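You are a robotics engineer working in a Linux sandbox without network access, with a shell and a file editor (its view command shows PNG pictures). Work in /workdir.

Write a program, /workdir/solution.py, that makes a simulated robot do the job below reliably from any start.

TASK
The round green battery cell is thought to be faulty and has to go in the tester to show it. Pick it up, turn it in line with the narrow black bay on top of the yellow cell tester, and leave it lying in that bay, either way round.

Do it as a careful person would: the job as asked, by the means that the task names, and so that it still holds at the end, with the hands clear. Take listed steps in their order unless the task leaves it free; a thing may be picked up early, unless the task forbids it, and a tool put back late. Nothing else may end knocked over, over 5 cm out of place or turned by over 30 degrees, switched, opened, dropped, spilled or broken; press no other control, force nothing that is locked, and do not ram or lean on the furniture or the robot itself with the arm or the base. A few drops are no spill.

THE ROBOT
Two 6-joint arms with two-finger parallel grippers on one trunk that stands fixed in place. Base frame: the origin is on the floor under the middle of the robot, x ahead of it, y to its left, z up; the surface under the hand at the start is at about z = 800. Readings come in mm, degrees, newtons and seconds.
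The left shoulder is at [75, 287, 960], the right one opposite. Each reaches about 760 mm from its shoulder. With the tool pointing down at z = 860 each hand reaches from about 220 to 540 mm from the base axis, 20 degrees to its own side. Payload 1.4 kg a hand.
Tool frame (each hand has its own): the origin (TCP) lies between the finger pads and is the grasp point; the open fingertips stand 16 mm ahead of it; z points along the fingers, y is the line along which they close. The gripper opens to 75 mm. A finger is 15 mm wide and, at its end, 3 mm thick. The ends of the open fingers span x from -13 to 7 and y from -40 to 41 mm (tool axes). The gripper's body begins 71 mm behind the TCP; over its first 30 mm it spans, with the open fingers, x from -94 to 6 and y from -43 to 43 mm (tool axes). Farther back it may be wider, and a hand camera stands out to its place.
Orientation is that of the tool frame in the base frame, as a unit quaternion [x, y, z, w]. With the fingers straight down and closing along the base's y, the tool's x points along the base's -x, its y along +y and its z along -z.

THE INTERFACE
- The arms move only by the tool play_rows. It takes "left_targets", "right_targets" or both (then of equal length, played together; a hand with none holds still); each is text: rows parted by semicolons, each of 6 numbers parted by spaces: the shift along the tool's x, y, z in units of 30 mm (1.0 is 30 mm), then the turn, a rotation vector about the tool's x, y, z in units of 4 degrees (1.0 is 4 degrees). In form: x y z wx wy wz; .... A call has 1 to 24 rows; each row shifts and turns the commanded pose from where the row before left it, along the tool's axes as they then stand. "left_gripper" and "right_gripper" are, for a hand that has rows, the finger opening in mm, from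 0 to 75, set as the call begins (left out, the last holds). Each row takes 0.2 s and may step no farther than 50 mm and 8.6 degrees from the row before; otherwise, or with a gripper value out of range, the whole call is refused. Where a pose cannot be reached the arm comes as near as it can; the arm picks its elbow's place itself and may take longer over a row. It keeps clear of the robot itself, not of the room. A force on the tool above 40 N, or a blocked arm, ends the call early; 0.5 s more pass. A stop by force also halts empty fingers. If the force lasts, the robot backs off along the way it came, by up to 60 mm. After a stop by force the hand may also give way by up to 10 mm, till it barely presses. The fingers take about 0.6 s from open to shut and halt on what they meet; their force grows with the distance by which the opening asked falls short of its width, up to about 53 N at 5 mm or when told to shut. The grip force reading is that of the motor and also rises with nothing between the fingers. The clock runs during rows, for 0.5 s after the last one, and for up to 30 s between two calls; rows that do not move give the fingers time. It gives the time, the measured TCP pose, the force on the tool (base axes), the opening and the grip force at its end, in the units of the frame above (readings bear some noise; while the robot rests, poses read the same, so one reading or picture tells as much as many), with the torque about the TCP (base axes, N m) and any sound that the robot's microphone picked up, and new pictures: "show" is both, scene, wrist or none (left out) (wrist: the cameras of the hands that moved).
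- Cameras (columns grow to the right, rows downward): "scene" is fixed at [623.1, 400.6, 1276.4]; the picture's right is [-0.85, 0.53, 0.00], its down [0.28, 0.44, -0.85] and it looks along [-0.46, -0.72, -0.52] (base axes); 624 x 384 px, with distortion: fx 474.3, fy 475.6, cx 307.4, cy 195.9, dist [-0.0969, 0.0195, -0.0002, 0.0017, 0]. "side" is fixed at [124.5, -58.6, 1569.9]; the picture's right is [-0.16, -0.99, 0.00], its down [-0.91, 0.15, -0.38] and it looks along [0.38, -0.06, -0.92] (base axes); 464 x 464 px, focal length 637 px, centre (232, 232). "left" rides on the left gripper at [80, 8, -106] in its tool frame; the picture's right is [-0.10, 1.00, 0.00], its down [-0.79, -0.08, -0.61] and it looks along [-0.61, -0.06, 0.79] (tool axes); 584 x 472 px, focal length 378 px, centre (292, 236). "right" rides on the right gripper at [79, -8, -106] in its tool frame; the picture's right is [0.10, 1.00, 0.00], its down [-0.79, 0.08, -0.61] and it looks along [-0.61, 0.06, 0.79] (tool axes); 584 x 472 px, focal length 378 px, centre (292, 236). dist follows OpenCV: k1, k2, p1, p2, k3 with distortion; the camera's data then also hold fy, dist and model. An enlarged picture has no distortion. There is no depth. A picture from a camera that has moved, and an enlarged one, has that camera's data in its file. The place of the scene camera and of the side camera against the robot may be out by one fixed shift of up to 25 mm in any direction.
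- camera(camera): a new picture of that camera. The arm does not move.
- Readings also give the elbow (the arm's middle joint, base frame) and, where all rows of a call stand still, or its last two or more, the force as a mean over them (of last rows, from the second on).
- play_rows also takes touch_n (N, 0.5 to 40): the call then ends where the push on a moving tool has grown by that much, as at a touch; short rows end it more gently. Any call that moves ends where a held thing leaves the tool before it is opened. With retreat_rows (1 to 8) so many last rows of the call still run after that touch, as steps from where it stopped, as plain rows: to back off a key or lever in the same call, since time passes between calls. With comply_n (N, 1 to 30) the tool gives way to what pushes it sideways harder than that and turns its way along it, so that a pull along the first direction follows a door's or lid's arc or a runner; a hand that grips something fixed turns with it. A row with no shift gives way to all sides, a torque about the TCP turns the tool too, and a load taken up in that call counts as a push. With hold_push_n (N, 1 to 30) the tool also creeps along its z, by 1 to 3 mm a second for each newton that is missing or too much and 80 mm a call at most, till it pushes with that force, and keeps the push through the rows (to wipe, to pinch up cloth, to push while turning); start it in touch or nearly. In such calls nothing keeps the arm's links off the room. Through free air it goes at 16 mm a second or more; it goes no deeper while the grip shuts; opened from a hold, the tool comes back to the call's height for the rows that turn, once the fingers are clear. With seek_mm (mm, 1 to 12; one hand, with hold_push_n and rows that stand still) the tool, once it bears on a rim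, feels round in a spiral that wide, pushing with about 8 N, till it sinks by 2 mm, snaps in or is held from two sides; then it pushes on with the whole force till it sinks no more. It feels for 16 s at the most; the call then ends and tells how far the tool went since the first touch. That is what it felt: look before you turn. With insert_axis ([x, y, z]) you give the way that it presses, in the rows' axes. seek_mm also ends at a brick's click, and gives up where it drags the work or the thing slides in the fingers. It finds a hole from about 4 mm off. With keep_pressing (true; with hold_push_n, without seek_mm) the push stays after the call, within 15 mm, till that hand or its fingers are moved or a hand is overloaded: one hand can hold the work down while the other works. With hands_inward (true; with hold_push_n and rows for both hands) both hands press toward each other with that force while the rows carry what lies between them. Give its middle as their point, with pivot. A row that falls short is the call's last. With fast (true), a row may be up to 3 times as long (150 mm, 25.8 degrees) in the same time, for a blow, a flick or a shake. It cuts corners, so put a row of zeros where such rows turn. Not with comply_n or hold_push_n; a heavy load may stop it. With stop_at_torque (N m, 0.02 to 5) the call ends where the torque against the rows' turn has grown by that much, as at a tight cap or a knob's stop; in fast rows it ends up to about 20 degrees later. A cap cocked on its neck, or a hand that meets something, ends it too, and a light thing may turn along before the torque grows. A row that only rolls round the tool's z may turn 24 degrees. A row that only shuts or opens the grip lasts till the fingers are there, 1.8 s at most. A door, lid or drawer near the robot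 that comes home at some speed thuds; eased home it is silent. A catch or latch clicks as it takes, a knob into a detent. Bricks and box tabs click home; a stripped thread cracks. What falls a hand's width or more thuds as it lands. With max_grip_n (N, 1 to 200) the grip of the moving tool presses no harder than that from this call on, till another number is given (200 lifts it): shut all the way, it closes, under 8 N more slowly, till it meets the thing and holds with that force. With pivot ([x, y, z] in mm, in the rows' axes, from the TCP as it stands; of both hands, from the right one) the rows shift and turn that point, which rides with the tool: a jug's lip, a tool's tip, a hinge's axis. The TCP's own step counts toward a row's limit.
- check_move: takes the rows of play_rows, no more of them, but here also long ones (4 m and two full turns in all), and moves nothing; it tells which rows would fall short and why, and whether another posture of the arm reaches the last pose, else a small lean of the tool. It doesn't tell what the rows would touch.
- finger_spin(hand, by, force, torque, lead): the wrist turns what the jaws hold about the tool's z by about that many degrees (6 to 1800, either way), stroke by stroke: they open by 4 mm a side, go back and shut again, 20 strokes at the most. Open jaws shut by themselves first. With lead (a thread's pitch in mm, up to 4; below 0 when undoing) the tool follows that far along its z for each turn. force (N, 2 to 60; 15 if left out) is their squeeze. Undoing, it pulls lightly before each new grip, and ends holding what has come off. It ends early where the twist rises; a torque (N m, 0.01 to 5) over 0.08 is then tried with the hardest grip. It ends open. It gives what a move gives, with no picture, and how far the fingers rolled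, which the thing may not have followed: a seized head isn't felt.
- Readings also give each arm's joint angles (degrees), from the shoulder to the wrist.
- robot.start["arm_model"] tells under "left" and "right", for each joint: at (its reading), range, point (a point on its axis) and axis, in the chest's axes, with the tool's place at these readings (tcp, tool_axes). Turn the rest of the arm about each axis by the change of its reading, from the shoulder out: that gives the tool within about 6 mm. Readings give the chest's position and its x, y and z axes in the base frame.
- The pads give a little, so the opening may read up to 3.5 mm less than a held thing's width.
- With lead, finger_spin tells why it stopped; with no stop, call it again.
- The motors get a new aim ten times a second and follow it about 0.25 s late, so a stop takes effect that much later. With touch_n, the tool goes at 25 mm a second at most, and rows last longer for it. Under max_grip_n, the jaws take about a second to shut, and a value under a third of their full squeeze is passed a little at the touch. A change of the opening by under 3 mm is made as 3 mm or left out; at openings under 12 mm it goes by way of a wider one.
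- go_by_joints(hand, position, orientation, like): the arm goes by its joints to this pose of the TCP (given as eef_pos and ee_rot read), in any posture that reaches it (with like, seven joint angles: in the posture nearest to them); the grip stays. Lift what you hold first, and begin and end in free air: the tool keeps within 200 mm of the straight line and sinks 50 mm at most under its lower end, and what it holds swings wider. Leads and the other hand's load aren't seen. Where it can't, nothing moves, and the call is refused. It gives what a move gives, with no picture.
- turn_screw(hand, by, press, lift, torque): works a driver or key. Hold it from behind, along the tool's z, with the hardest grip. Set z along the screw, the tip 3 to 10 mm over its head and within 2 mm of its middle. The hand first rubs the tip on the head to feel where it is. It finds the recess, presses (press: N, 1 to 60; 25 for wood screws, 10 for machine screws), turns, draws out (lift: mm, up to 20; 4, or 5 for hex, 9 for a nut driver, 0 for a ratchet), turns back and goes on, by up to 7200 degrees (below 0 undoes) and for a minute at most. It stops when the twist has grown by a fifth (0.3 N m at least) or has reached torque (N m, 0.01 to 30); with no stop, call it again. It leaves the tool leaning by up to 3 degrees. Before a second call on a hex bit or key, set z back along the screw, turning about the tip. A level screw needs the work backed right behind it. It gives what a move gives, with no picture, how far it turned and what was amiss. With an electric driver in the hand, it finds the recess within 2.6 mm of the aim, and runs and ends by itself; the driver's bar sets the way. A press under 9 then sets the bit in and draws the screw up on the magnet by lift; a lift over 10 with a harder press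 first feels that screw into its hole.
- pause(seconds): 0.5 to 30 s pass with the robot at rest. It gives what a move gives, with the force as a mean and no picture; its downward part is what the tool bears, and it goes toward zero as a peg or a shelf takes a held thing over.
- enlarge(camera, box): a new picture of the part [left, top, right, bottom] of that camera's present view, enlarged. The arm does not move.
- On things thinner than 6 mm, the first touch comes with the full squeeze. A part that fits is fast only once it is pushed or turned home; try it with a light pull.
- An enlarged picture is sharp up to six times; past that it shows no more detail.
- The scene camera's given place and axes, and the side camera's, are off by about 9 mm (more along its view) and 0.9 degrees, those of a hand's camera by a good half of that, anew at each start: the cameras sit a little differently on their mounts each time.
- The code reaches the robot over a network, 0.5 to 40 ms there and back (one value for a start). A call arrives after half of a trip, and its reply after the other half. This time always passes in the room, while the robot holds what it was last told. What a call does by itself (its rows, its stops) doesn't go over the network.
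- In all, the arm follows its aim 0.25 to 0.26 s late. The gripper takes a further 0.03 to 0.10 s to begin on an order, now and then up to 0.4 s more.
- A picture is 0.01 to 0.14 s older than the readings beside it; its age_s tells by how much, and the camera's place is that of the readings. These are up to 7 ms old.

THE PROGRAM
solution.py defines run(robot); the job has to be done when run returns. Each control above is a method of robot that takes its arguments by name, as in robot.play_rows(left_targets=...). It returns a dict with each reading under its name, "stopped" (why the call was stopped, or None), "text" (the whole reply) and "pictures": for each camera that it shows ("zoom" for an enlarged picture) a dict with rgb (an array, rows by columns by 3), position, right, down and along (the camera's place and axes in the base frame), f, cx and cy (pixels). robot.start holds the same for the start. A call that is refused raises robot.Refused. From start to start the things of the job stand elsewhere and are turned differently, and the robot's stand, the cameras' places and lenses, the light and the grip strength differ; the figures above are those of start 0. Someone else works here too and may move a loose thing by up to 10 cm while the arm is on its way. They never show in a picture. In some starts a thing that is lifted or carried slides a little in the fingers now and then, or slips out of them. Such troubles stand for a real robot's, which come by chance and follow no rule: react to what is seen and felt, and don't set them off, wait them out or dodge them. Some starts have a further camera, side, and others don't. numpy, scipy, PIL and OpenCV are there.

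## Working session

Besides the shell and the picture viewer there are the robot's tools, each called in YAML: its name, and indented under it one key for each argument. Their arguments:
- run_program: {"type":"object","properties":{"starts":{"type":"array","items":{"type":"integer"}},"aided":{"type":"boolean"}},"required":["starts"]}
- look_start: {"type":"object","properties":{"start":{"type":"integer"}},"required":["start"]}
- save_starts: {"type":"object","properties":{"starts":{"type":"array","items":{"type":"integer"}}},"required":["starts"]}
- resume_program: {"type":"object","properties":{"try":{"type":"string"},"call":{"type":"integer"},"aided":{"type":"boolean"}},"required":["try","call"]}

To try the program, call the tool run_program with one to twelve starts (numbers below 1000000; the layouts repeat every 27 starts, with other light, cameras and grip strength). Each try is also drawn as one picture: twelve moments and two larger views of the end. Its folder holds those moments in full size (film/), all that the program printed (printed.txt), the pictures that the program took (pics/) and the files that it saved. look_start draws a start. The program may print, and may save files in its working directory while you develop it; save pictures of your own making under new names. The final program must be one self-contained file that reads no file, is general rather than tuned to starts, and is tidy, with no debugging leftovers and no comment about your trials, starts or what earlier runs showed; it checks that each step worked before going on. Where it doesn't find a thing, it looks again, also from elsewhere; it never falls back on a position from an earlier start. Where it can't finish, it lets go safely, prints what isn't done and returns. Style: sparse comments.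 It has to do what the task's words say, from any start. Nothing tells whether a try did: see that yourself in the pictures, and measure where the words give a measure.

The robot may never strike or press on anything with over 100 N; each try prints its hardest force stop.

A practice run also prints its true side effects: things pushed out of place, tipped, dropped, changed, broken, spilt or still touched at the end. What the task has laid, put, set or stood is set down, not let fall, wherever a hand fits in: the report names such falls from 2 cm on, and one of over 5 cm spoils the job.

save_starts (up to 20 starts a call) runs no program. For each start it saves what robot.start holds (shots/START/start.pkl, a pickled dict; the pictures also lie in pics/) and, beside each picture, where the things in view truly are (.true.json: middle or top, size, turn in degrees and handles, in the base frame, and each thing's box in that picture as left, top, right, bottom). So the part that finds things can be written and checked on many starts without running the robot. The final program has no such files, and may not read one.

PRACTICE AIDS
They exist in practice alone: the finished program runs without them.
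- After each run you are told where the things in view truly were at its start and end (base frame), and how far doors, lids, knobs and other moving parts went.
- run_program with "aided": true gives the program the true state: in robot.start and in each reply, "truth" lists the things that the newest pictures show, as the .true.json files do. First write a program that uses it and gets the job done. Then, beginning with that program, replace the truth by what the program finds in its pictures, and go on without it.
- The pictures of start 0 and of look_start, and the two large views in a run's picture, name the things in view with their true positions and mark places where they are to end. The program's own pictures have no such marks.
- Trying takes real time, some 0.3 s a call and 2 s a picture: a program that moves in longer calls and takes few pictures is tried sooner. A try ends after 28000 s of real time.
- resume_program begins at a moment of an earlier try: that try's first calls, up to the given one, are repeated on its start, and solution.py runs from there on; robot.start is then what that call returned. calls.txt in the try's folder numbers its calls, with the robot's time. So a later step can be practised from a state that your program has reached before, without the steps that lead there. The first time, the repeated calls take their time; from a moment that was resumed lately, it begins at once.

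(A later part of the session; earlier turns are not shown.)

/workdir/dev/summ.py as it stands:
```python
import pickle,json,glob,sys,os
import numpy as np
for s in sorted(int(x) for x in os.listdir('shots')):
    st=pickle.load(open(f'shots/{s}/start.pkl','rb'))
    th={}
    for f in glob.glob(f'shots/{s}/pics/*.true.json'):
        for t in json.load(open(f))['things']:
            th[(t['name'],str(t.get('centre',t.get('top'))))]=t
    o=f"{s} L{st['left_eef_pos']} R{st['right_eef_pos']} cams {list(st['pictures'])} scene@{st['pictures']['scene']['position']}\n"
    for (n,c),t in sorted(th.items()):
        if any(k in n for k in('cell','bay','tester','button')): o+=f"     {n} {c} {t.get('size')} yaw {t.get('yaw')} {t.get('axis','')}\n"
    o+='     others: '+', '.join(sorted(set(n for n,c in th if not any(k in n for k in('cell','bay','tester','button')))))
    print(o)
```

```bash
cd /workdir; cat > dev/mont.py <<'E'
import pickle,sys,cv2,numpy as np
def grid(ims,cols,size=None):
    h=max(i.shape[0] for i in ims); w=max(i.shape[1] for i in ims)
    rows=(len(ims)+cols-1)//cols
    out=np.zeros((rows*h,cols*w,3),np.uint8)
    for k,i in enumerate(ims):
        out[k//cols*h:k//cols*h+i.shape[0],k%cols*w:k%cols*w+i.shape[1]]=i
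    return out
if __name__=='__main__':
    cam=sys.argv[1]; ss=[int(x) for x in sys.argv[3:]]
    ims=[]
    for s in ss:
        st=pickle.load(open(f'shots/{s}/start.pkl','rb'))
        im=st['pictures'][cam]['rgb'][:,:,::-1].copy()
        cv2.putText(im,str(s),(5,20),0,0.7,(0,0,255),2)
        ims.append(im)
    cv2.imwrite(sys.argv[2],grid(ims,4 if cam=='side' else 3))
E
python3 dev/mont.py side dev/m1.png 0 1 2 3 4 5 6 7 8 9 10 11; python3 dev/mont.py scene dev/m2.png 0 1 2 3 4 5 6 7 8 9 10 11; python3 dev/mont.py right dev/m3.png 0 1 2 3 4 5 6 7 10; python3 dev/summ.py | grep -E "^[0-9]" | tail -14
```

```text
26 L[334.7, 208.5, 990.6] R[267.5, -48.5, 990.2] cams ['scene', 'right', 'left', 'side'] scene@[ 731.3  194.8 1440.9]
27 L[270.1, 35.7, 992.3] R[301.4, -253.8, 1026.6] cams ['scene', 'right', 'left', 'side'] scene@[ 342.   433.4 1314.3]
28 L[250.2, 107.3, 1032.6] R[305.9, -135.4, 990.7] cams ['scene', 'right', 'left', 'side'] scene@[ 797.5  150.1 1332.2]
29 L[260.7, 86.3, 990.3] R[287.8, -169.7, 990.1] cams ['scene', 'right', 'left', 'side'] scene@[ 733.8  -10.7 1456.2]
30 L[305.4, 248.2, 990.3] R[269.8, -31.3, 991.1] cams ['scene', 'right', 'left', 'side'] scene@[ 688.   115.5 1396.5]
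31 L[259.4, 88.2, 990.5] R[296.0, -153.2, 990.9] cams ['scene', 'right', 'left', 'side'] scene@[ 810.6    1.9 1424.7]
32 L[267.2, 59.4, 991.1] R[328.9, -218.1, 990.6] cams ['scene', 'right', 'left', 'side'] scene@[ 668.2 -322.6 1446.7]
33 L[267.6, 58.1, 990.8] R[284.0, -174.6, 990.5] cams ['scene', 'right', 'left', 'side'] scene@[ 611.8  414.  1288.3]
34 L[264.3, 66.7, 991.6] R[286.4, -171.4, 990.2] cams ['scene', 'right', 'left', 'side'] scene@[ 593.2  127.5 1448.4]
35 L[303.6, 136.2, 990.5] R[270.3, -450.9, 987.5] cams ['scene', 'right', 'left', 'side'] scene@[ 347.6 -615.  1578.1]
36 L[299.5, 144.4, 991.1] R[294.2, -154.1, 990.2] cams ['scene', 'right', 'left', 'side'] scene@[ 666.  -349.7 1375.5]
37 L[276.2, 190.0, 1015.7] R[266.4, -72.1, 1015.4] cams ['scene', 'right', 'left', 'side'] scene@[ 800.7  353.3 1467.6]
38 L[305.7, 130.8, 991.0] R[303.3, -134.9, 989.9] cams ['scene', 'right', 'left', 'side'] scene@[ 779.9  -53.  1788. ]
39 L[301.2, 256.6, 989.9] R[271.1, -21.1, 990.8] cams ['scene', 'right', 'left', 'side'] scene@[ 589.9  260.6 1487.9]
```

View /workdir/dev/m1.png

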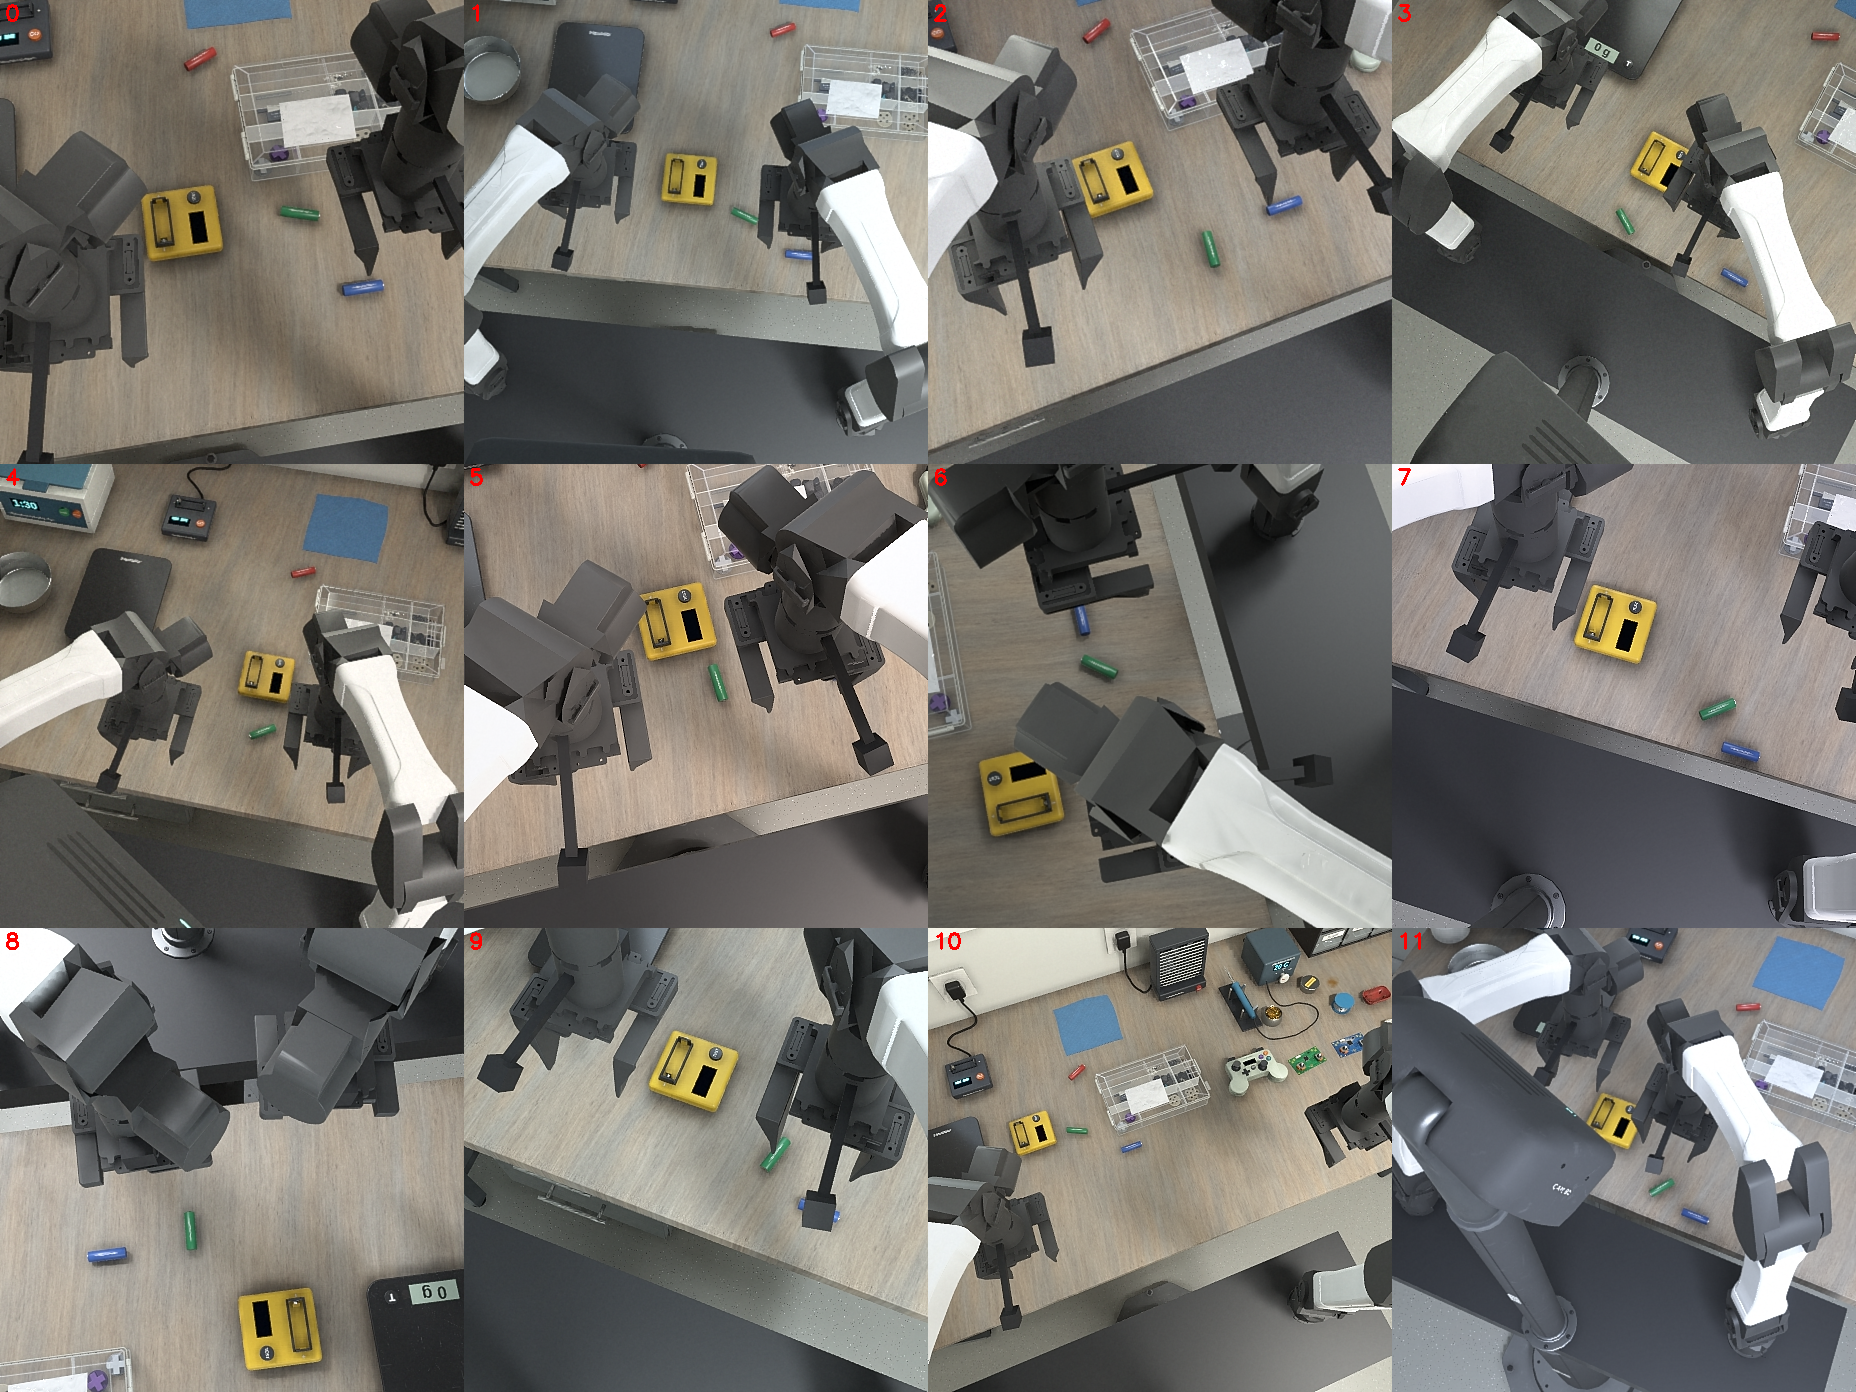

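View /workdir/dev/m2.png

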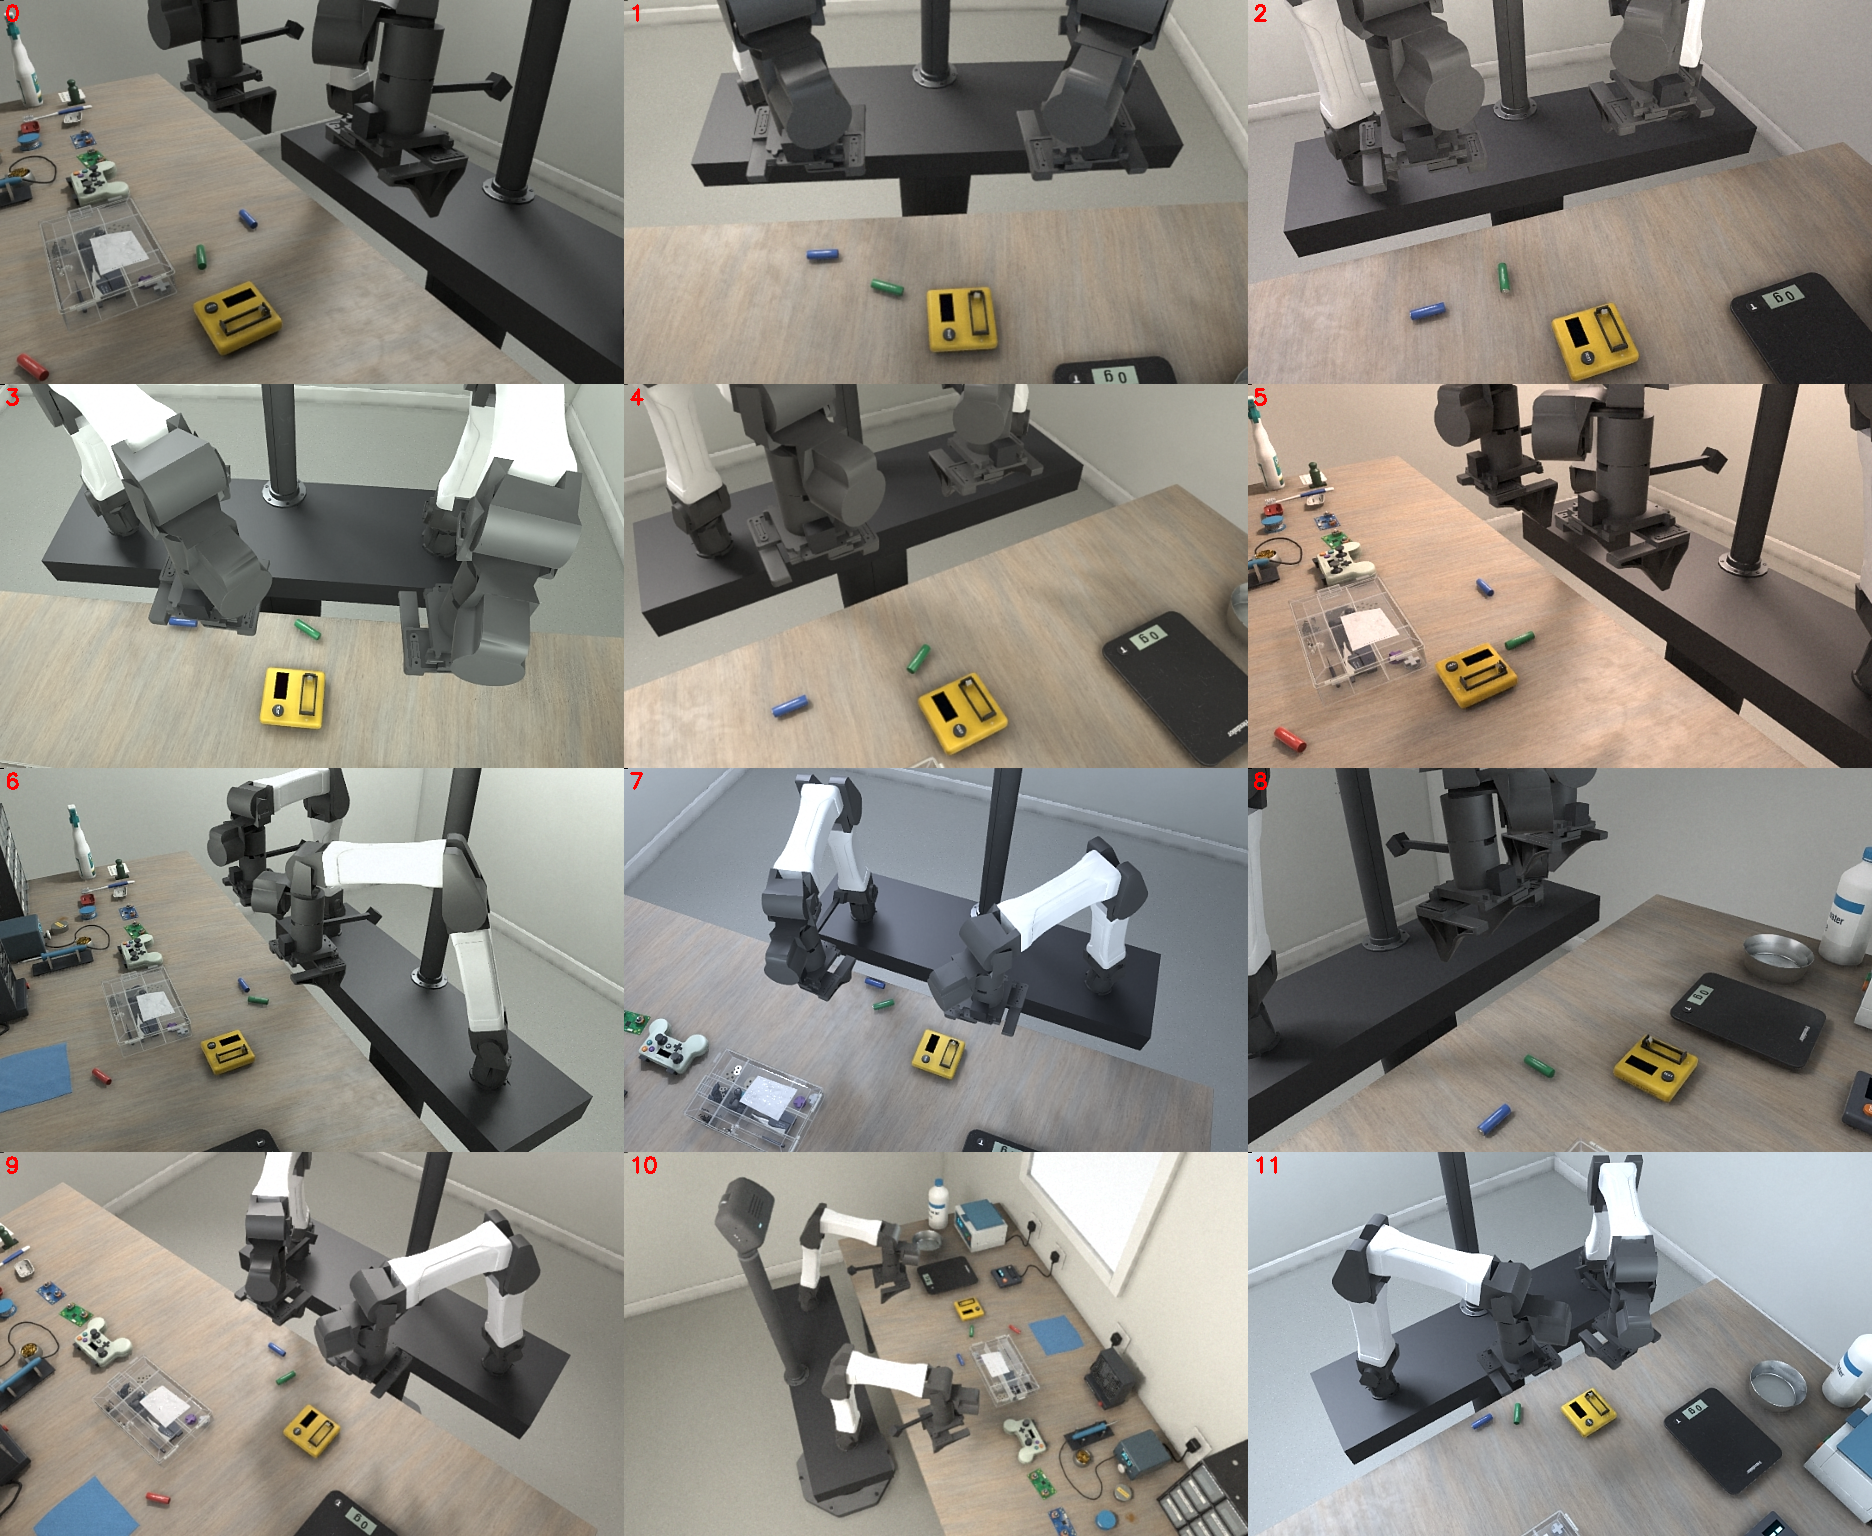

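View /workdir/dev/m3.png

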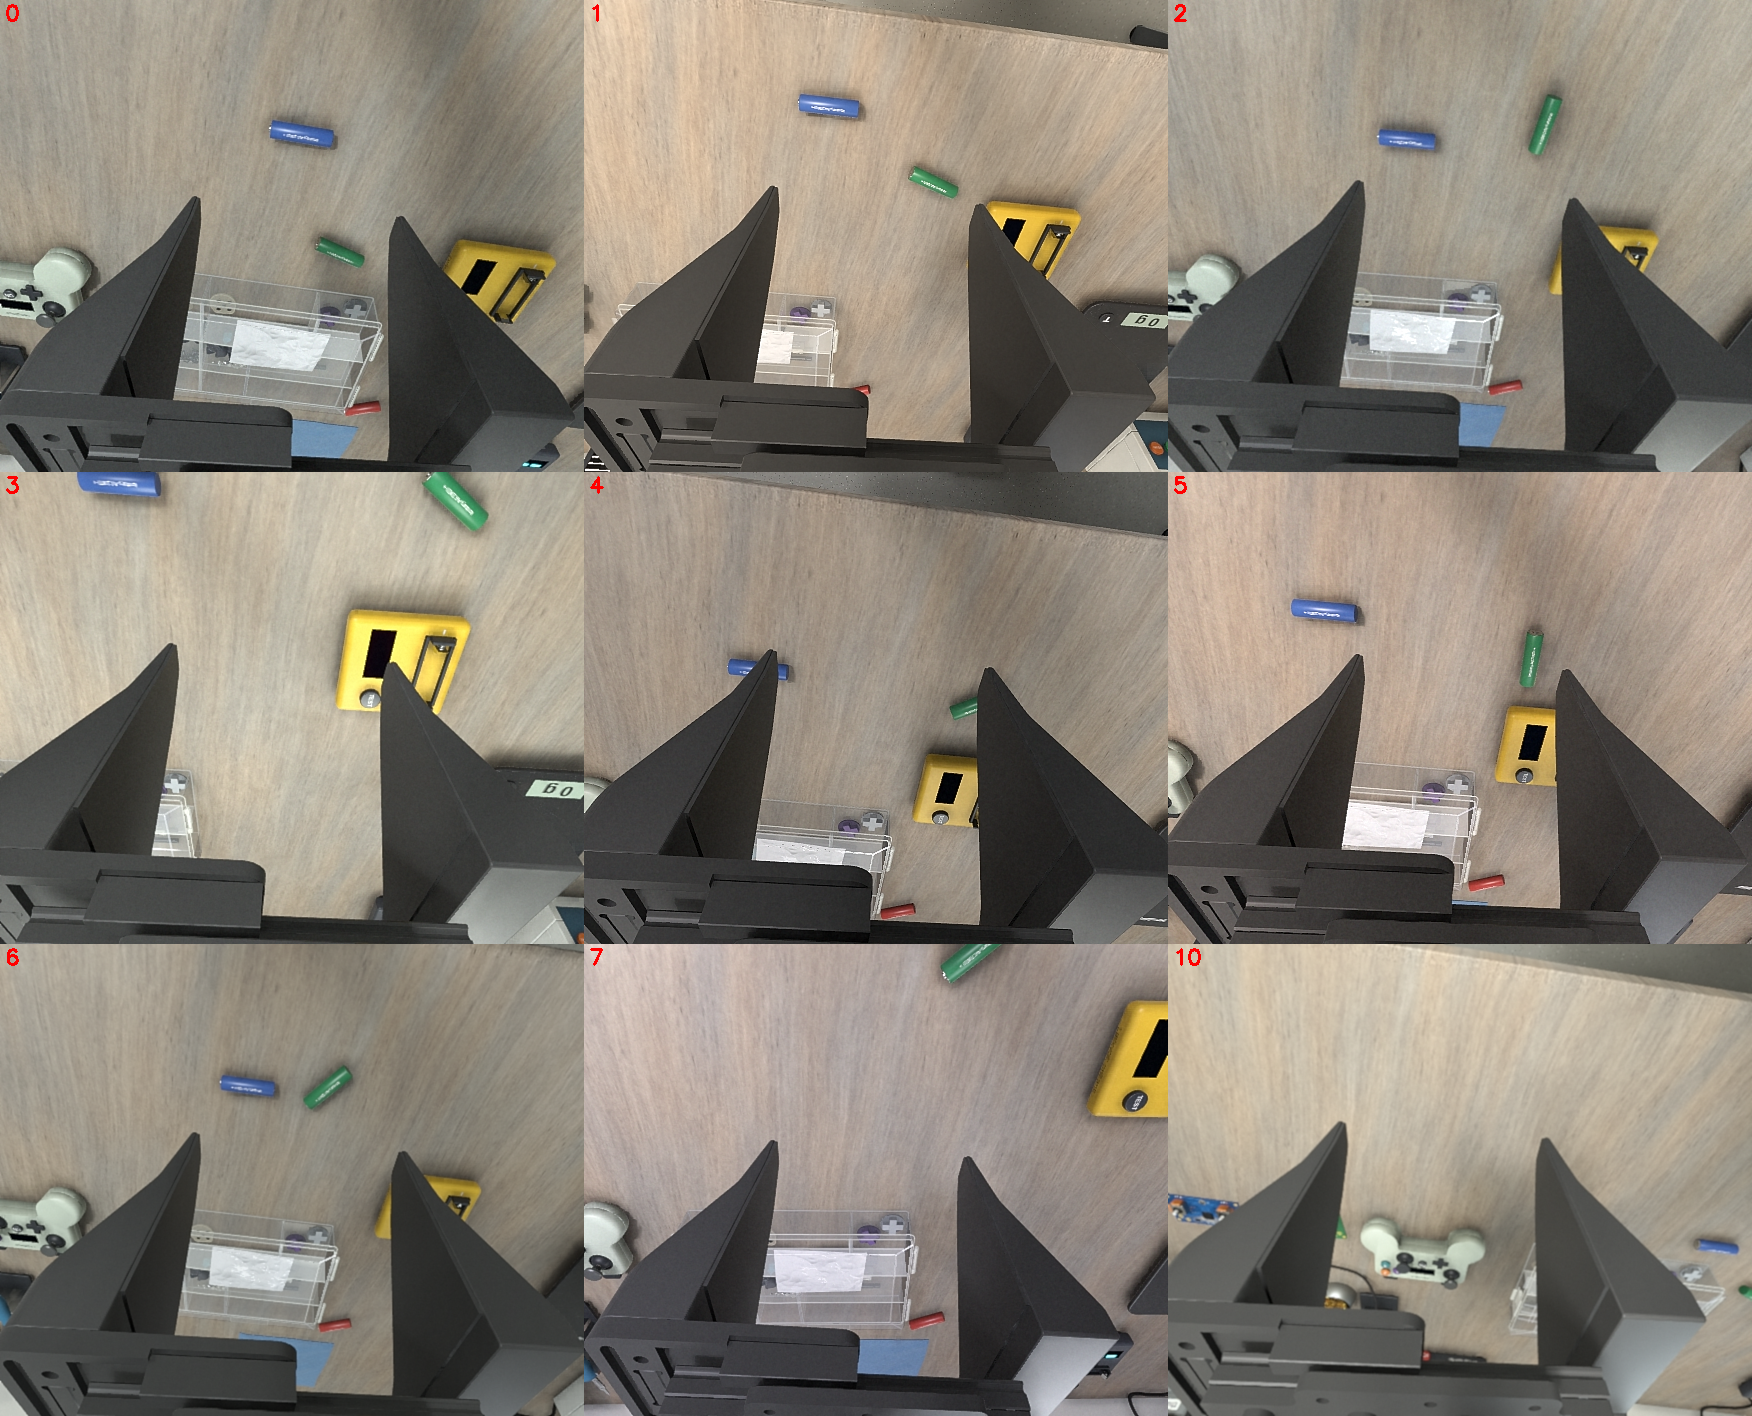

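```bash
cd /workdir; cat > dev/truth.py <<'E'
import pickle,json,glob,sys,os
import numpy as np
def things(s):
    th={}
    for f in glob.glob(f'/workdir/shots/{s}/pics/*.true.json'):
        for t in json.load(open(f))['things']:
            th[(t['name'],str(t.get('centre',t.get('top'))))]=t
    return list(th.values())
def key(s):
    th=things(s)
    tes=[t for t in th if t['name']=='cell tester'][0]
    bay=[t for t in th if t['name']=='tester bay'][0]
    cells=[t for t in th if t['name']=='rechargeable cell']
    blue=np.array(tes['centre'])+[-120,-210,-10]
    g=[t for t in cells if np.linalg.norm(np.array(t['centre'])-blue)>5]
    return tes,bay,g[0],blue
if __name__=='__main__':
    for s in sorted(int(x) for x in os.listdir('/workdir/shots')):
        tes,bay,g,blue=key(s)
        print(s,s%27,tes['centre'],tes['yaw'],'cell',g['centre'],g['yaw'],'rel',np.array(g['centre'])[:2]-tes['centre'][:2], 'dblue',round(np.linalg.norm(np.array(g['centre'])-blue)))
E
python3 dev/truth.py
```

```text
0 0 [460.0, -31.0, 817.0] 0.0 cell [451.0, -184.0, 807.0] -108.0 rel [  -9. -153.] dblue 125
1 1 [441.0, 10.0, 817.0] 0.0 cell [383.0, -97.0, 807.0] -110.0 rel [ -58. -107.] dblue 120
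2 2 [460.0, -26.0, 817.0] 0.0 cell [317.0, -117.0, 807.0] -8.0 rel [-143.  -91.] dblue 121
3 3 [357.0, 60.0, 817.0] 0.0 cell [232.0, 71.0, 807.0] -122.0 rel [-125.   11.] dblue 221
4 4 [510.0, -59.0, 817.0] 0.0 cell [401.0, -71.0, 807.0] 123.0 rel [-109.  -12.] dblue 198
5 5 [460.0, -64.0, 817.0] 0.0 cell [365.0, -100.0, 807.0] -177.0 rel [-95. -36.] dblue 176
6 6 [460.0, -36.0, 817.0] 0.0 cell [332.0, -172.0, 807.0] -40.0 rel [-128. -136.] dblue 74
7 7 [338.0, 10.0, 817.0] 0.0 cell [265.0, -156.0, 807.0] -51.0 rel [ -73. -166.] dblue 64
8 8 [509.0, 60.0, 817.0] 0.0 cell [371.0, -38.0, 807.0] 178.0 rel [-138.  -98.] dblue 113
9 9 [444.0, 60.0, 817.0] 0.0 cell [373.0, -77.0, 807.0] 164.0 rel [ -71. -137.] dblue 88
10 10 [638.0, 110.0, 817.0] 0.0 cell [607.0, 9.0, 807.0] 64.0 rel [ -31. -101.] dblue 141
11 11 [353.0, 60.0, 817.0] 0.0 cell [261.0, -73.0, 807.0] 145.0 rel [ -92. -133.] dblue 82
12 12 [381.0, 60.0, 817.0] 0.0 cell [281.0, 74.0, 807.0] 108.0 rel [-100.   14.] dblue 225
13 13 [460.0, -8.0, 817.0] 0.0 cell [316.0, -76.0, 807.0] 72.0 rel [-144.  -68.] dblue 144
14 14 [360.0, 60.0, 817.0] 0.0 cell [365.0, -59.0, 807.0] 52.0 rel [   5. -119.] dblue 155
15 15 [510.0, -100.0, 817.0] 0.0 cell [422.0, -86.0, 807.0] 147.0 rel [-88.  14.] dblue 226
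16 16 [400.0, -40.0, 817.0] 0.0 cell [300.0, -123.0, 807.0] -174.0 rel [-100.  -83.] dblue 129
17 17 [399.0, 60.0, 817.0] 0.0 cell [284.0, -80.0, 807.0] 47.0 rel [-115. -140.] dblue 70
18 18 [511.0, 60.0, 817.0] 0.0 cell [321.0, 87.0, 807.0] 99.0 rel [-190.   27.] dblue 247
19 19 [440.0, 10.0, 817.0] 0.0 cell [404.0, -91.0, 807.0] -160.0 rel [ -36. -101.] dblue 138
20 20 [534.0, 10.0, 817.0] 0.0 cell [395.0, -117.0, 807.0] 35.0 rel [-139. -127.] dblue 85
21 21 [418.0, 60.0, 817.0] 0.0 cell [212.0, 39.0, 807.0] 81.0 rel [-206.  -21.] dblue 208
22 22 [420.0, 110.0, 817.0] 0.0 cell [301.0, 0.0, 807.0] -164.0 rel [-119. -110.] dblue 100
23 23 [460.0, -52.0, 817.0] 0.0 cell [222.0, -94.0, 807.0] -148.0 rel [-238.  -42.] dblue 205
24 24 [384.0, 60.0, 817.0] 0.0 cell [357.0, -89.0, 807.0] 38.0 rel [ -27. -149.] dblue 111
25 25 [460.0, -77.0, 817.0] 0.0 cell [311.0, -52.0, 807.0] 117.0 rel [-149.   25.] dblue 237
26 26 [460.0, 39.0, 817.0] 0.0 cell [386.0, 114.0, 807.0] 92.0 rel [-74.  75.] dblue 289
27 0 [460.0, -31.0, 817.0] 0.0 cell [451.0, -184.0, 807.0] -108.0 rel [  -9. -153.] dblue 125
28 1 [441.0, 10.0, 817.0] 0.0 cell [383.0, -97.0, 807.0] -110.0 rel [ -58. -107.] dblue 120
29 2 [460.0, -26.0, 817.0] 0.0 cell [317.0, -117.0, 807.0] -8.0 rel [-143.  -91.] dblue 121
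30 3 [357.0, 60.0, 817.0] 0.0 cell [232.0, 71.0, 807.0] -122.0 rel [-125.   11.] dblue 221
31 4 [510.0, -59.0, 817.0] 0.0 cell [401.0, -71.0, 807.0] 123.0 rel [-109.  -12.] dblue 198
32 5 [460.0, -64.0, 817.0] 0.0 cell [365.0, -100.0, 807.0] -177.0 rel [-95. -36.] dblue 176
33 6 [460.0, -36.0, 817.0] 0.0 cell [332.0, -172.0, 807.0] -40.0 rel [-128. -136.] dblue 74
34 7 [338.0, 10.0, 817.0] 0.0 cell [265.0, -156.0, 807.0] -51.0 rel [ -73. -166.] dblue 64
35 8 [509.0, 60.0, 817.0] 0.0 cell [371.0, -38.0, 807.0] 178.0 rel [-138.  -98.] dblue 113
36 9 [444.0, 60.0, 817.0] 0.0 cell [373.0, -77.0, 807.0] 164.0 rel [ -71. -137.] dblue 88
37 10 [638.0, 110.0, 817.0] 0.0 cell [607.0, 9.0, 807.0] 64.0 rel [ -31. -101.] dblue 141
38 11 [353.0, 60.0, 817.0] 0.0 cell [261.0, -73.0, 807.0] 145.0 rel [ -92. -133.] dblue 82
39 12 [381.0, 60.0, 817.0] 0.0 cell [281.0, 74.0, 807.0] 108.0 rel [-100.   14.] dblue 225
```

save_starts:
  starts: [40,41,42,43,44,45,46,47,48,49,50,51,52,53,54,55,56,57,58,59]

```text
shots/40: start.pkl, pics/000_scene.true.json, pics/000_right.true.json, pics/000_left.true.json, pics/000_side.true.json
shots/41: start.pkl, pics/000_scene.true.json, pics/000_right.true.json, pics/000_left.true.json, pics/000_side.true.json
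shots/42: start.pkl, pics/000_scene.true.json, pics/000_right.true.json, pics/000_left.true.json, pics/000_side.true.json
shots/43: start.pkl, pics/000_scene.true.json, pics/000_right.true.json, pics/000_left.true.json, pics/000_side.true.json
shots/44: start.pkl, pics/000_scene.true.json, pics/000_right.true.json, pics/000_left.true.json, pics/000_side.true.json
shots/45: start.pkl, pics/000_scene.true.json, pics/000_right.true.json, pics/000_left.true.json, pics/000_side.true.json
shots/46: start.pkl, pics/000_scene.true.json, pics/000_right.true.json, pics/000_left.true.json, pics/000_side.true.json
shots/47: start.pkl, pics/000_scene.true.json, pics/000_right.true.json, pics/000_left.true.json, pics/000_side.true.json
shots/48: start.pkl, pics/000_scene.true.json, pics/000_right.true.json, pics/000_left.true.json, pics/000_side.true.json
shots/49: start.pkl, pics/000_scene.true.json, pics/000_right.true.json, pics/000_left.true.json, pics/000_side.true.json
shots/50: start.pkl, pics/000_scene.true.json, pics/000_right.true.json, pics/000_left.true.json, pics/000_side.true.json
shots/51: start.pkl, pics/000_scene.true.json, pics/000_right.true.json, pics/000_left.true.json, pics/000_side.true.json
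shots/52: start.pkl, pics/000_scene.true.json, pics/000_right.true.json, pics/000_left.true.json, pics/000_side.true.json
shots/53: start.pkl, pics/000_scene.true.json, pics/000_right.true.json, pics/000_left.true.json, pics/000_side.true.json
shots/54: start.pkl, pics/000_scene.true.json, pics/000_right.true.json, pics/000_left.true.json, pics/000_side.true.json
shots/55: start.pkl, pics/000_scene.true.json, pics/000_right.true.json, pics/000_left.true.json, pics/000_side.true.json
shots/56: start.pkl, pics/000_scene.true.json, pics/000_right.true.json, pics/000_left.true.json, pics/000_side.true.json
shots/57: start.pkl, pics/000_scene.true.json, pics/000_right.true.json, pics/000_left.true.json, pics/000_side.true.json
shots/58: start.pkl, pics/000_scene.true.json, pics/000_right.true.json, pics/000_left.true.json, pics/000_side.true.json
shots/59: start.pkl, pics/000_scene.true.json, pics/000_right.true.json, pics/000_left.true.json, pics/000_side.true.json
```

```bash
cd /workdir; cat > solution.py <<'E'
import numpy as np, pickle, cv2
from scipy.spatial.transform import Rotation as Rot

DOWN = np.diag([-1.,1.,-1.])
def pose(r,h): return np.array(r[h+'_eef_pos'],float), Rot.from_quat(r[h+'_ee_rot']).as_matrix()
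def rows_between(p0,R0,p1,R1,step=30,turn=7):
    w=Rot.from_matrix(R0.T@R1).as_rotvec()
    n=max(1,int(np.ceil(max(np.linalg.norm(p1-p0)/step,np.degrees(np.linalg.norm(w))/turn))))
    out=[];R=R0
    for k in range(n):
        out.append(np.r_[R.T@(p1-p0)/n/30,np.degrees(w)/n/4]); R=R@Rot.from_rotvec(w/n).as_matrix()
    return out
def txt(rows): return '; '.join(' '.join('%.5f'%v for v in r) for r in rows)
def run(robot):
    s=robot.start
    cmd={h:pose(s,h) for h in('left','right')}
    def go(h,p,R,**kw):
        rows=rows_between(*cmd[h],np.array(p,float),R)
        r=robot.play_rows(**{h+'_targets':txt(rows)},**kw)
        cmd[h]=(np.array(p,float),R)
        q,Q=pose(r,h)
        print(h,'cmd',np.round(p,1),'got',q,'rot err',np.round(Rot.from_matrix(Q@R.T).as_rotvec(degrees=True),2),r['stopped'],r[h+'_contact_force'],r[h+'_joint angles'],r['time_s'])
        return r
    th={t['name']:t for t in s['truth']} if isinstance(s['truth'],list) else {t['name']:t for t in s['truth']['things']}
    b=np.array(th['tester bay']['top'])
    r=go('left',[280,280,1020],DOWN)
    print(r['text']); print(list(r))
    for k in range(3):
        r=robot.play_rows(left_targets='0 0 0 0 0 0'); print(pose(r,'left')[0], r['left_contact_force'])
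    def zoom(r,cam,pt,half):
        c=r['pictures'][cam]
        d=pt-c['position']; u=c['cx']+c['f']*(d@c['right'])/(d@c['along']); v=c['cy']+c['f']*(d@c['down'])/(d@c['along'])
        z=robot.enlarge(camera=cam,box=[int(u-half),int(v-half),int(u+half),int(v+half)])
        print(z['text'],{k:(x.shape if k=='rgb' else x) for k,x in z['pictures']['zoom'].items()},list(z))
    r=go('right',b+[0,0,150],DOWN,show='both')
    r=go('right',b+[0,0,90],DOWN,show='wrist')
    zoom(r,'right',b,80)
    r=go('right',b+[0,0,60],DOWN,show='both')
    zoom(r,'right',b,90)
    r=go('right',b+[60,0,60],DOWN,show='wrist')
    zoom(r,'right',b,100)
    Rz=Rot.from_euler('z',80,degrees=True).as_matrix()
    r=go('right',b+[0,0,60],Rz@DOWN,show='wrist')
    zoom(r,'right',b,100)
    r=go('right',b+[0,0,60],Rz@DOWN,show='wrist',right_gripper=14)
    r=go('right',b+[0,0,60],Rz@DOWN,show='wrist',right_gripper=0)
    c=robot.camera(camera='scene'); zoom(c,'scene',b,50)
    print(robot.check_move(right_targets='-5 0 0 0 0 0; -5 0 0 0 0 0; -5 0 0 0 0 0'))
E
```

```text
(no output)
```

run_program:
  starts: [0]
  aided: true

```text
start 0: the program ran to its end; ended at 14 s after 18 calls; force stops 0; side effects: none; picture: runs/004_start0/film.png
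truly, at the start (base frame, mm): rechargeable cell middle [451.0, -184.0, 807.0], turned -108.0 degrees; tester bay top [459.0, -7.0, 822.0], turned 0.0 degrees; rechargeable cell middle [340.0, -241.0, 807.0], turned -90.0 degrees; tester spring contact middle [435.0, -7.0, 829.0], slid to -0.0 (shut 0.0, open 4.0); cell tester middle [460.0, -31.0, 817.0], turned 0.0 degrees; compartment divider middle [539.0, -193.0, 821.0], turned -90.0 degrees; flex film bag middle [559.0, -218.0, 841.0], its own corners [[534.0, -181.0, 842.0], [538.0, -258.0, 837.0], [577.0, -248.0, 842.0], [586.0, -184.0, 841.0]], 100% lying open; compartment divider middle [539.0, -309.0, 821.0], turned -90.0 degrees; flex film bag middle [566.0, -227.0, 840.0], its own corners [[531.0, -176.0, 841.0], [534.0, -273.0, 835.0], [598.0, -276.0, 841.0], [602.0, -183.0, 837.0]], 100% lying open; direction pad middle [527.0, -148.0, 806.0], turned -90.0 degrees; large two-key contact pad middle [533.0, -338.0, 806.0], turned -90.0 degrees; round four-way contact pad middle [548.0, -293.0, 803.0], turned -90.0 degrees; direction pad middle [544.0, -174.0, 806.0], turned -65.0 degrees; load test button middle [487.0, -51.0, 825.0], slid to -0.0 (shut 0.0, open 3.0); organiser lid middle [587.0, -253.0, 849.0], turned to -0.0 degrees (shut 0.0, open 185.0); wide four-key contact pad middle [545.0, -340.0, 803.0], turned -90.0 degrees
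truly, at the end (base frame, mm): rechargeable cell middle [451.0, -184.0, 807.0], turned -108.0 degrees; tester bay top [459.0, -7.0, 822.0], turned 0.0 degrees; load test button middle [487.0, -51.0, 825.0], slid to -0.0 (shut 0.0, open 3.0); tester spring contact middle [435.0, -7.0, 829.0], slid to -0.0 (shut 0.0, open 4.0); cell tester middle [460.0, -31.0, 817.0], turned 0.0 degrees; direction pad middle [527.0, -148.0, 806.0], turned -90.0 degrees; rechargeable cell middle [340.0, -241.0, 807.0], turned -90.0 degrees; compartment divider middle [539.0, -193.0, 821.0], turned -90.0 degrees; direction pad middle [544.0, -174.0, 806.0], turned -65.0 degrees; flex film bag middle [559.0, -218.0, 841.0], its own corners [[534.0, -181.0, 842.0], [538.0, -258.0, 837.0], [577.0, -248.0, 842.0], [586.0, -184.0, 841.0]], 100% lying open; flex film bag middle [566.0, -227.0, 840.0], its own corners [[531.0, -176.0, 841.0], [534.0, -273.0, 835.0], [598.0, -276.0, 841.0], [602.0, -183.0, 837.0]], 100% lying open; battery cover middle [584.0, -201.0, 805.0], turned -91.0 degrees; battery pack middle [602.0, -190.0, 805.0], turned -89.0 degrees; organiser lid middle [587.0, -253.0, 849.0], turned to -0.0 degrees (shut 0.0, open 185.0); light guide middle [611.0, -212.0, 808.0], turned -90.0 degrees; parts organiser middle [587.0, -247.0, 821.0], turned -90.0 degrees
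truly, parts that move: tester spring contact slides from 0 (shut) to 4 (open) mm: -0 at the start, -0 to -0 on the way, -0 at the end; load test button slides from 0 (shut) to 3 (open) mm: -0 at the start, -0 to -0 on the way, -0 at the end; organiser lid turns from 0 (shut) to 185 (open) degrees: -0 at the start, -0 to -0 on the way, -0 at the end
.0}, {'name': 'load test button', 'centre': [487.0, -51.0, 825.0], 'handles': [[487.0, -51.0, 827.0]], 'moves': 'slides', 'axis': [0.0, 0.0, -1.0], 'now': -0.0, 'shut_open': [0.0, 3.0]}, {'name': 'tester spring contact', 'centre': [435.0, -7.0, 829.0], 'moves': 'slides', 'axis': [-1.0, 0.0, 0.0], 'now': -0.0, 'shut_open': [0.0, 4.0]}, {'name': 'cell tester', 'centre': [460.0, -31.0, 817.0], 'size': [90.0, 95.0, 34.0], 'yaw': 0.0, 'tilt': 0, 'foot_top_z': [800.0, 834.0]}, {'name': 'direction pad', 'centre': [527.0, -148.0, 806.0], 'size': [27.0, 27.0, 8.0], 'yaw': -90.0, 'tilt': 0, 'foot_top_z': [802.0, 809.0]}, {'name': 'rechargeable cell', 'centre': [340.0, -241.0, 807.0], 'size': [50.0, 14.0, 14.0], 'yaw': -90.0, 'tilt': 0, 'foot_top_z': [800.0, 814.0]}, {'name': 'compartment divider', 'centre': [539.0, -193.0, 821.0], 'size': [4.0, 56.0, 39.0], 'yaw': -90.0, 'tilt': 0, 'foot_top_z': [802.0, 841.0]}, {'name': 'direction pad', 'centre': [544.0, -174.0, 806.0], 'size': [27.0, 27.0, 8.0], 'yaw': -65.0, 'tilt': 0, 'foot_top_z': [802.0, 809.0]}, {'name': 'flex film bag', 'centre': [559.0, -218.0, 841.0], 'corners': [[586.0, -184.0, 841.0], [534.0, -181.0, 842.0], [538.0, -258.0, 837.0], [577.0, -248.0, 842.0]], 'top_z': 842.0, 'own_corners': [[534.0, -181.0, 842.0], [538.0, -258.0, 837.0], [577.0, -248.0, 842.0], [586.0, -184.0, 841.0]], 'lies_open': 1.0}, {'name': 'flex film bag', 'centre': [566.0, -227.0, 840.0], 'corners': [[602.0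, -183.0, 837.0], [531.0, -176.0, 841.0], [534.0, -273.0, 835.0], [598.0, -276.0, 841.0]], 'top_z': 841.0, 'own_corners': [[531.0, -176.0, 841.0], [534.0, -273.0, 835.0], [598.0, -276.0, 841.0], [602.0, -183.0, 837.0]], 'lies_open': 1.0}, {'name': 'battery cover', 'centre': [584.0, -201.0, 805.0], 'size': [77.0, 27.0, 6.0], 'yaw': -91.0, 'tilt': 0, 'foot_top_z': [802.0, 808.0]}, {'name': 'battery pack', 'centre': [602.0, -190.0, 805.0], 'size': [45.0, 15.0, 7.0], 'yaw': -89.0, 'tilt': 0, 'foot_top_z': [802.0, 809.0]}, {'name': 'organiser lid', 'centre': [587.0, -253.0, 849.0], 'handles': [[535.0, -374.0, 846.0]], 'moves': 'turns', 'axis': [-1.0, 0.0, 0.0], 'pivot': [587.0, -126.0, 842.0], 'now': -0.0, 'shut_open': [0.0, 185.0]}, {'name': 'light guide', 'centre': [611.0, -212.0, 808.0], 'size': [84.0, 15.0, 3.0], 'yaw': -90.0, 'tilt': 20, 'foot_top_z': [801.0, 814.0]}, {'name': 'parts organiser', 'centre': [587.0, -247.0, 821.0], 'size': [246.0, 155.0, 42.0], 'yaw': -90.0, 'tilt': 0, 'foot_top_z': [800.0, 842.0]}], 'pictures': {}}
```

```bash
cd /workdir; ls runs/004_start0 runs/004_start0/pics; cut -c1-420 runs/004_start0/printed.txt | grep -v "^\(left\|right\)_\|^chest\|^time" | head -60; cat runs/004_start0/calls.txt | cut -c1-200
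```

```text
runs/004_start0:
calls.txt
film
film.png
pics
printed.txt
solution.py

runs/004_start0/pics:
000_left.json
000_left.png
000_right.json
000_right.png
000_scene.json
000_scene.png
000_side.json
000_side.png
005_right.json
005_right.png
005_scene.json
005_scene.png
006_right.json
006_right.png
007_zoom.json
007_zoom.png
008_right.json
008_right.png
008_scene.json
008_scene.png
009_zoom.json
009_zoom.png
010_right.json
010_right.png
011_zoom.json
011_zoom.png
012_right.json
012_right.png
013_zoom.json
013_zoom.png
014_right.json
014_right.png
016_right.json
016_right.png
017_scene.json
017_scene.png
018_zoom.json
018_zoom.png
left cmd [ 280  280 1020] got [ 282.3  279.9 1015.7] rot err [0.46 0.34 0.11] None [1.4, -1.4, -0.5] [4.5, -0.4, 0.0, 96.9, 83.8, 90.3, 4.7] 2.0
left joints allow a turn about the tool's z of: [130.0, -120.0]
['stopped', 'text', 'time_s', 'left_eef_pos', 'left_ee_rot', 'left_contact_force', 'left_moment', 'left_opening', 'left_finger_force', 'left_joint angles', 'left_elbow', 'right_eef_pos', 'right_ee_rot', 'right_contact_force', 'right_moment', 'right_opening', 'right_finger_force', 'right_joint angles', 'right_elbow', "left joints allow a turn about the tool's z of", 'chest position', 'chest axes', 'truth', 'pictures']
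[ 282.3  280.  1015.7] [1.6, -0.7, -0.2]
[ 282.3  280.  1015.7] [2.9, -0.1, 0.2]
[ 282.3  280.  1015.7] [2.6, -0.6, 0.6]
right cmd [459.  -7. 972.] got [405.3 -97.7 981.3] rot err [ 1.72 -2.18  0.  ] None [-6.1, -3.2, -3.5] [27.3, 37.5, 0.0, 54.0, 85.8, 89.5, 27.3] 6.1
right cmd [459.  -7. 912.] got [400.2 -99.9 914.6] rot err [0.46 0.34 0.  ] None [10.1, 3.3, 1.5] [27.3, 37.7, 0.0, 69.3, 73.0, 89.5, 27.3] 7.0
2.95 times; it has an f, cx and cy of its own {'position': array([ 321.6, -109.4, 1021.5]), 'right': array([-0.096 ,  0.9953,  0.0094]), 'down': array([0.7901, 0.0704, 0.609 ]), 'along': array([ 0.6054,  0.0659, -0.7932]), 'f': 1116.5, 'cx': -97.4, 'cy': 262.6, 'age_s': 0.032, 'rgb': (472, 584, 3)} ['stopped', 'text', '2.95 times; it has an f, cx and cy of its own', 'truth', 'pictures']
right cmd [459.  -7. 882.] got [403.  -98.9 892.1] rot err [ 1.03 -0.69  0.  ] None [1.8, 1.1, 1.4] [27.2, 37.9, 0.0, 74.0, 67.1, 89.5, 27.3] 7.8
2.62 times; it has an f, cx and cy of its own {'position': array([ 322.6, -109.2,  997.7]), 'right': array([-0.0958,  0.9953,  0.0162]), 'down': array([0.7799, 0.065 , 0.6225]), 'along': array([ 0.6186,  0.0724, -0.7824]), 'f': 992.4, 'cx': -77.7, 'cy': 220.3, 'age_s': 0.039, 'rgb': (472, 584, 3)} ['stopped', 'text', '2.62 times; it has an f, cx and cy of its own', 'truth', 'pictures']
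right cmd [519.  -7. 882.] got [460.9 -98.3 888.3] rot err [ 0.8  -0.46 -0.23] None [-12.1, -4.4, -2.6] [24.2, 53.9, 0.0, 46.8, 78.5, 89.5, 24.4] 8.7
2.36 times; it has an f, cx and cy of its own {'position': array([ 380.6, -108.4,  994.1]), 'right': array([-0.0925,  0.9956,  0.0133]), 'down': array([0.7832, 0.0645, 0.6184]), 'along': array([ 0.6148,  0.0676, -0.7858]), 'f': 893.2, 'cx': -105.1, 'cy': 420.1, 'age_s': 0.037, 'rgb': (472, 584, 3)} ['stopped', 'text', '2.36 times; it has an f, cx and cy of its own', 'truth', 'pictures']
right cmd [459.  -7. 882.] got [ 400.8 -100.5  884.3] rot err [ 0.04  0.48 -0.55] None [7.7, 5.6, -0.1] [34.7, 37.0, 0.0, 77.4, 66.0, 89.7, -44.8] 11.7
2.36 times; it has an f, cx and cy of its own {'position': array([ 395.2, -181. ,  991. ]), 'right': array([-0.9962,  0.0875,  0.009 ]), 'down': array([0.0747, 0.787 , 0.6124]), 'along': array([ 0.0465,  0.6108, -0.7905]), 'f': 893.2, 'cx': 476.1, 'cy': 96.8, 'age_s': 0.022, 'rgb': (472, 584, 3)} ['stopped', 'text', '2.36 times; it has an f, cx and cy of its own', 'truth', 'pictures']
right cmd [459.  -7. 882.] got [ 400.8 -100.5  883.9] rot err [ 0.26  0.22 -0.3 ] None [3.7, 3.0, -0.3] [34.7, 36.7, 0.0, 77.9, 65.5, 89.7, -45.0] 12.9
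right cmd [459.  -7. 882.] got [ 400.8 -100.6  883.9] rot err [ 0.26  0.22 -0.3 ] None [2.5, 1.9, -0.5] [34.7, 36.7, 0.0, 77.9, 65.5, 89.7, -45.0] 13.8
3.70 times; it has an f, cx and cy of its own {'position': array([ 623.1,  400.6, 1276.4]), 'right': array([-0.8456,  0.5338,  0.    ]), 'down': array([ 0.2778,  0.4401, -0.8539]), 'along': array([-0.4558, -0.722 , -0.5205]), 'f': 1756.8, 'cx': 547.6, 'cy': -285.6, 'age_s': 0.034, 'rgb': (382, 624, 3)} ['stopped', 'text', '3.70 times; it has an f, cx and cy of its own', 'truth', 'pictures']
{'stopped': None, 'text': 'right hand would fall short: row 1, 2, 3 (row 1: joint 4 at its end (1 is at the shoulder); short by 40.0 mm and 0.0 degrees; no clear posture reaches the last pose from here)', 'right hand would fall short': 'row 1, 2, 3 (row 1: joint 4 at its end (1 is at the shoulder); short by 40.0 mm and 0.0 degrees; no clear posture reaches the last pose from here)', 'truth': [{'name': 'rechargeable c
1 2.0 s play_rows
2 2.7 s play_rows
3 3.4 s play_rows
4 4.2 s play_rows
5 6.1 s play_rows
6 7.0 s play_rows
7 7.0 s enlarge
8 7.8 s play_rows
9 7.8 s enlarge
10 8.7 s play_rows
11 8.8 s enlarge
12 11.7 s play_rows
13 11.7 s enlarge
14 12.9 s play_rows
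15 13.8 s play_rows
16 13.8 s camera
17 13.8 s enlarge
18 13.9 s check_move
```

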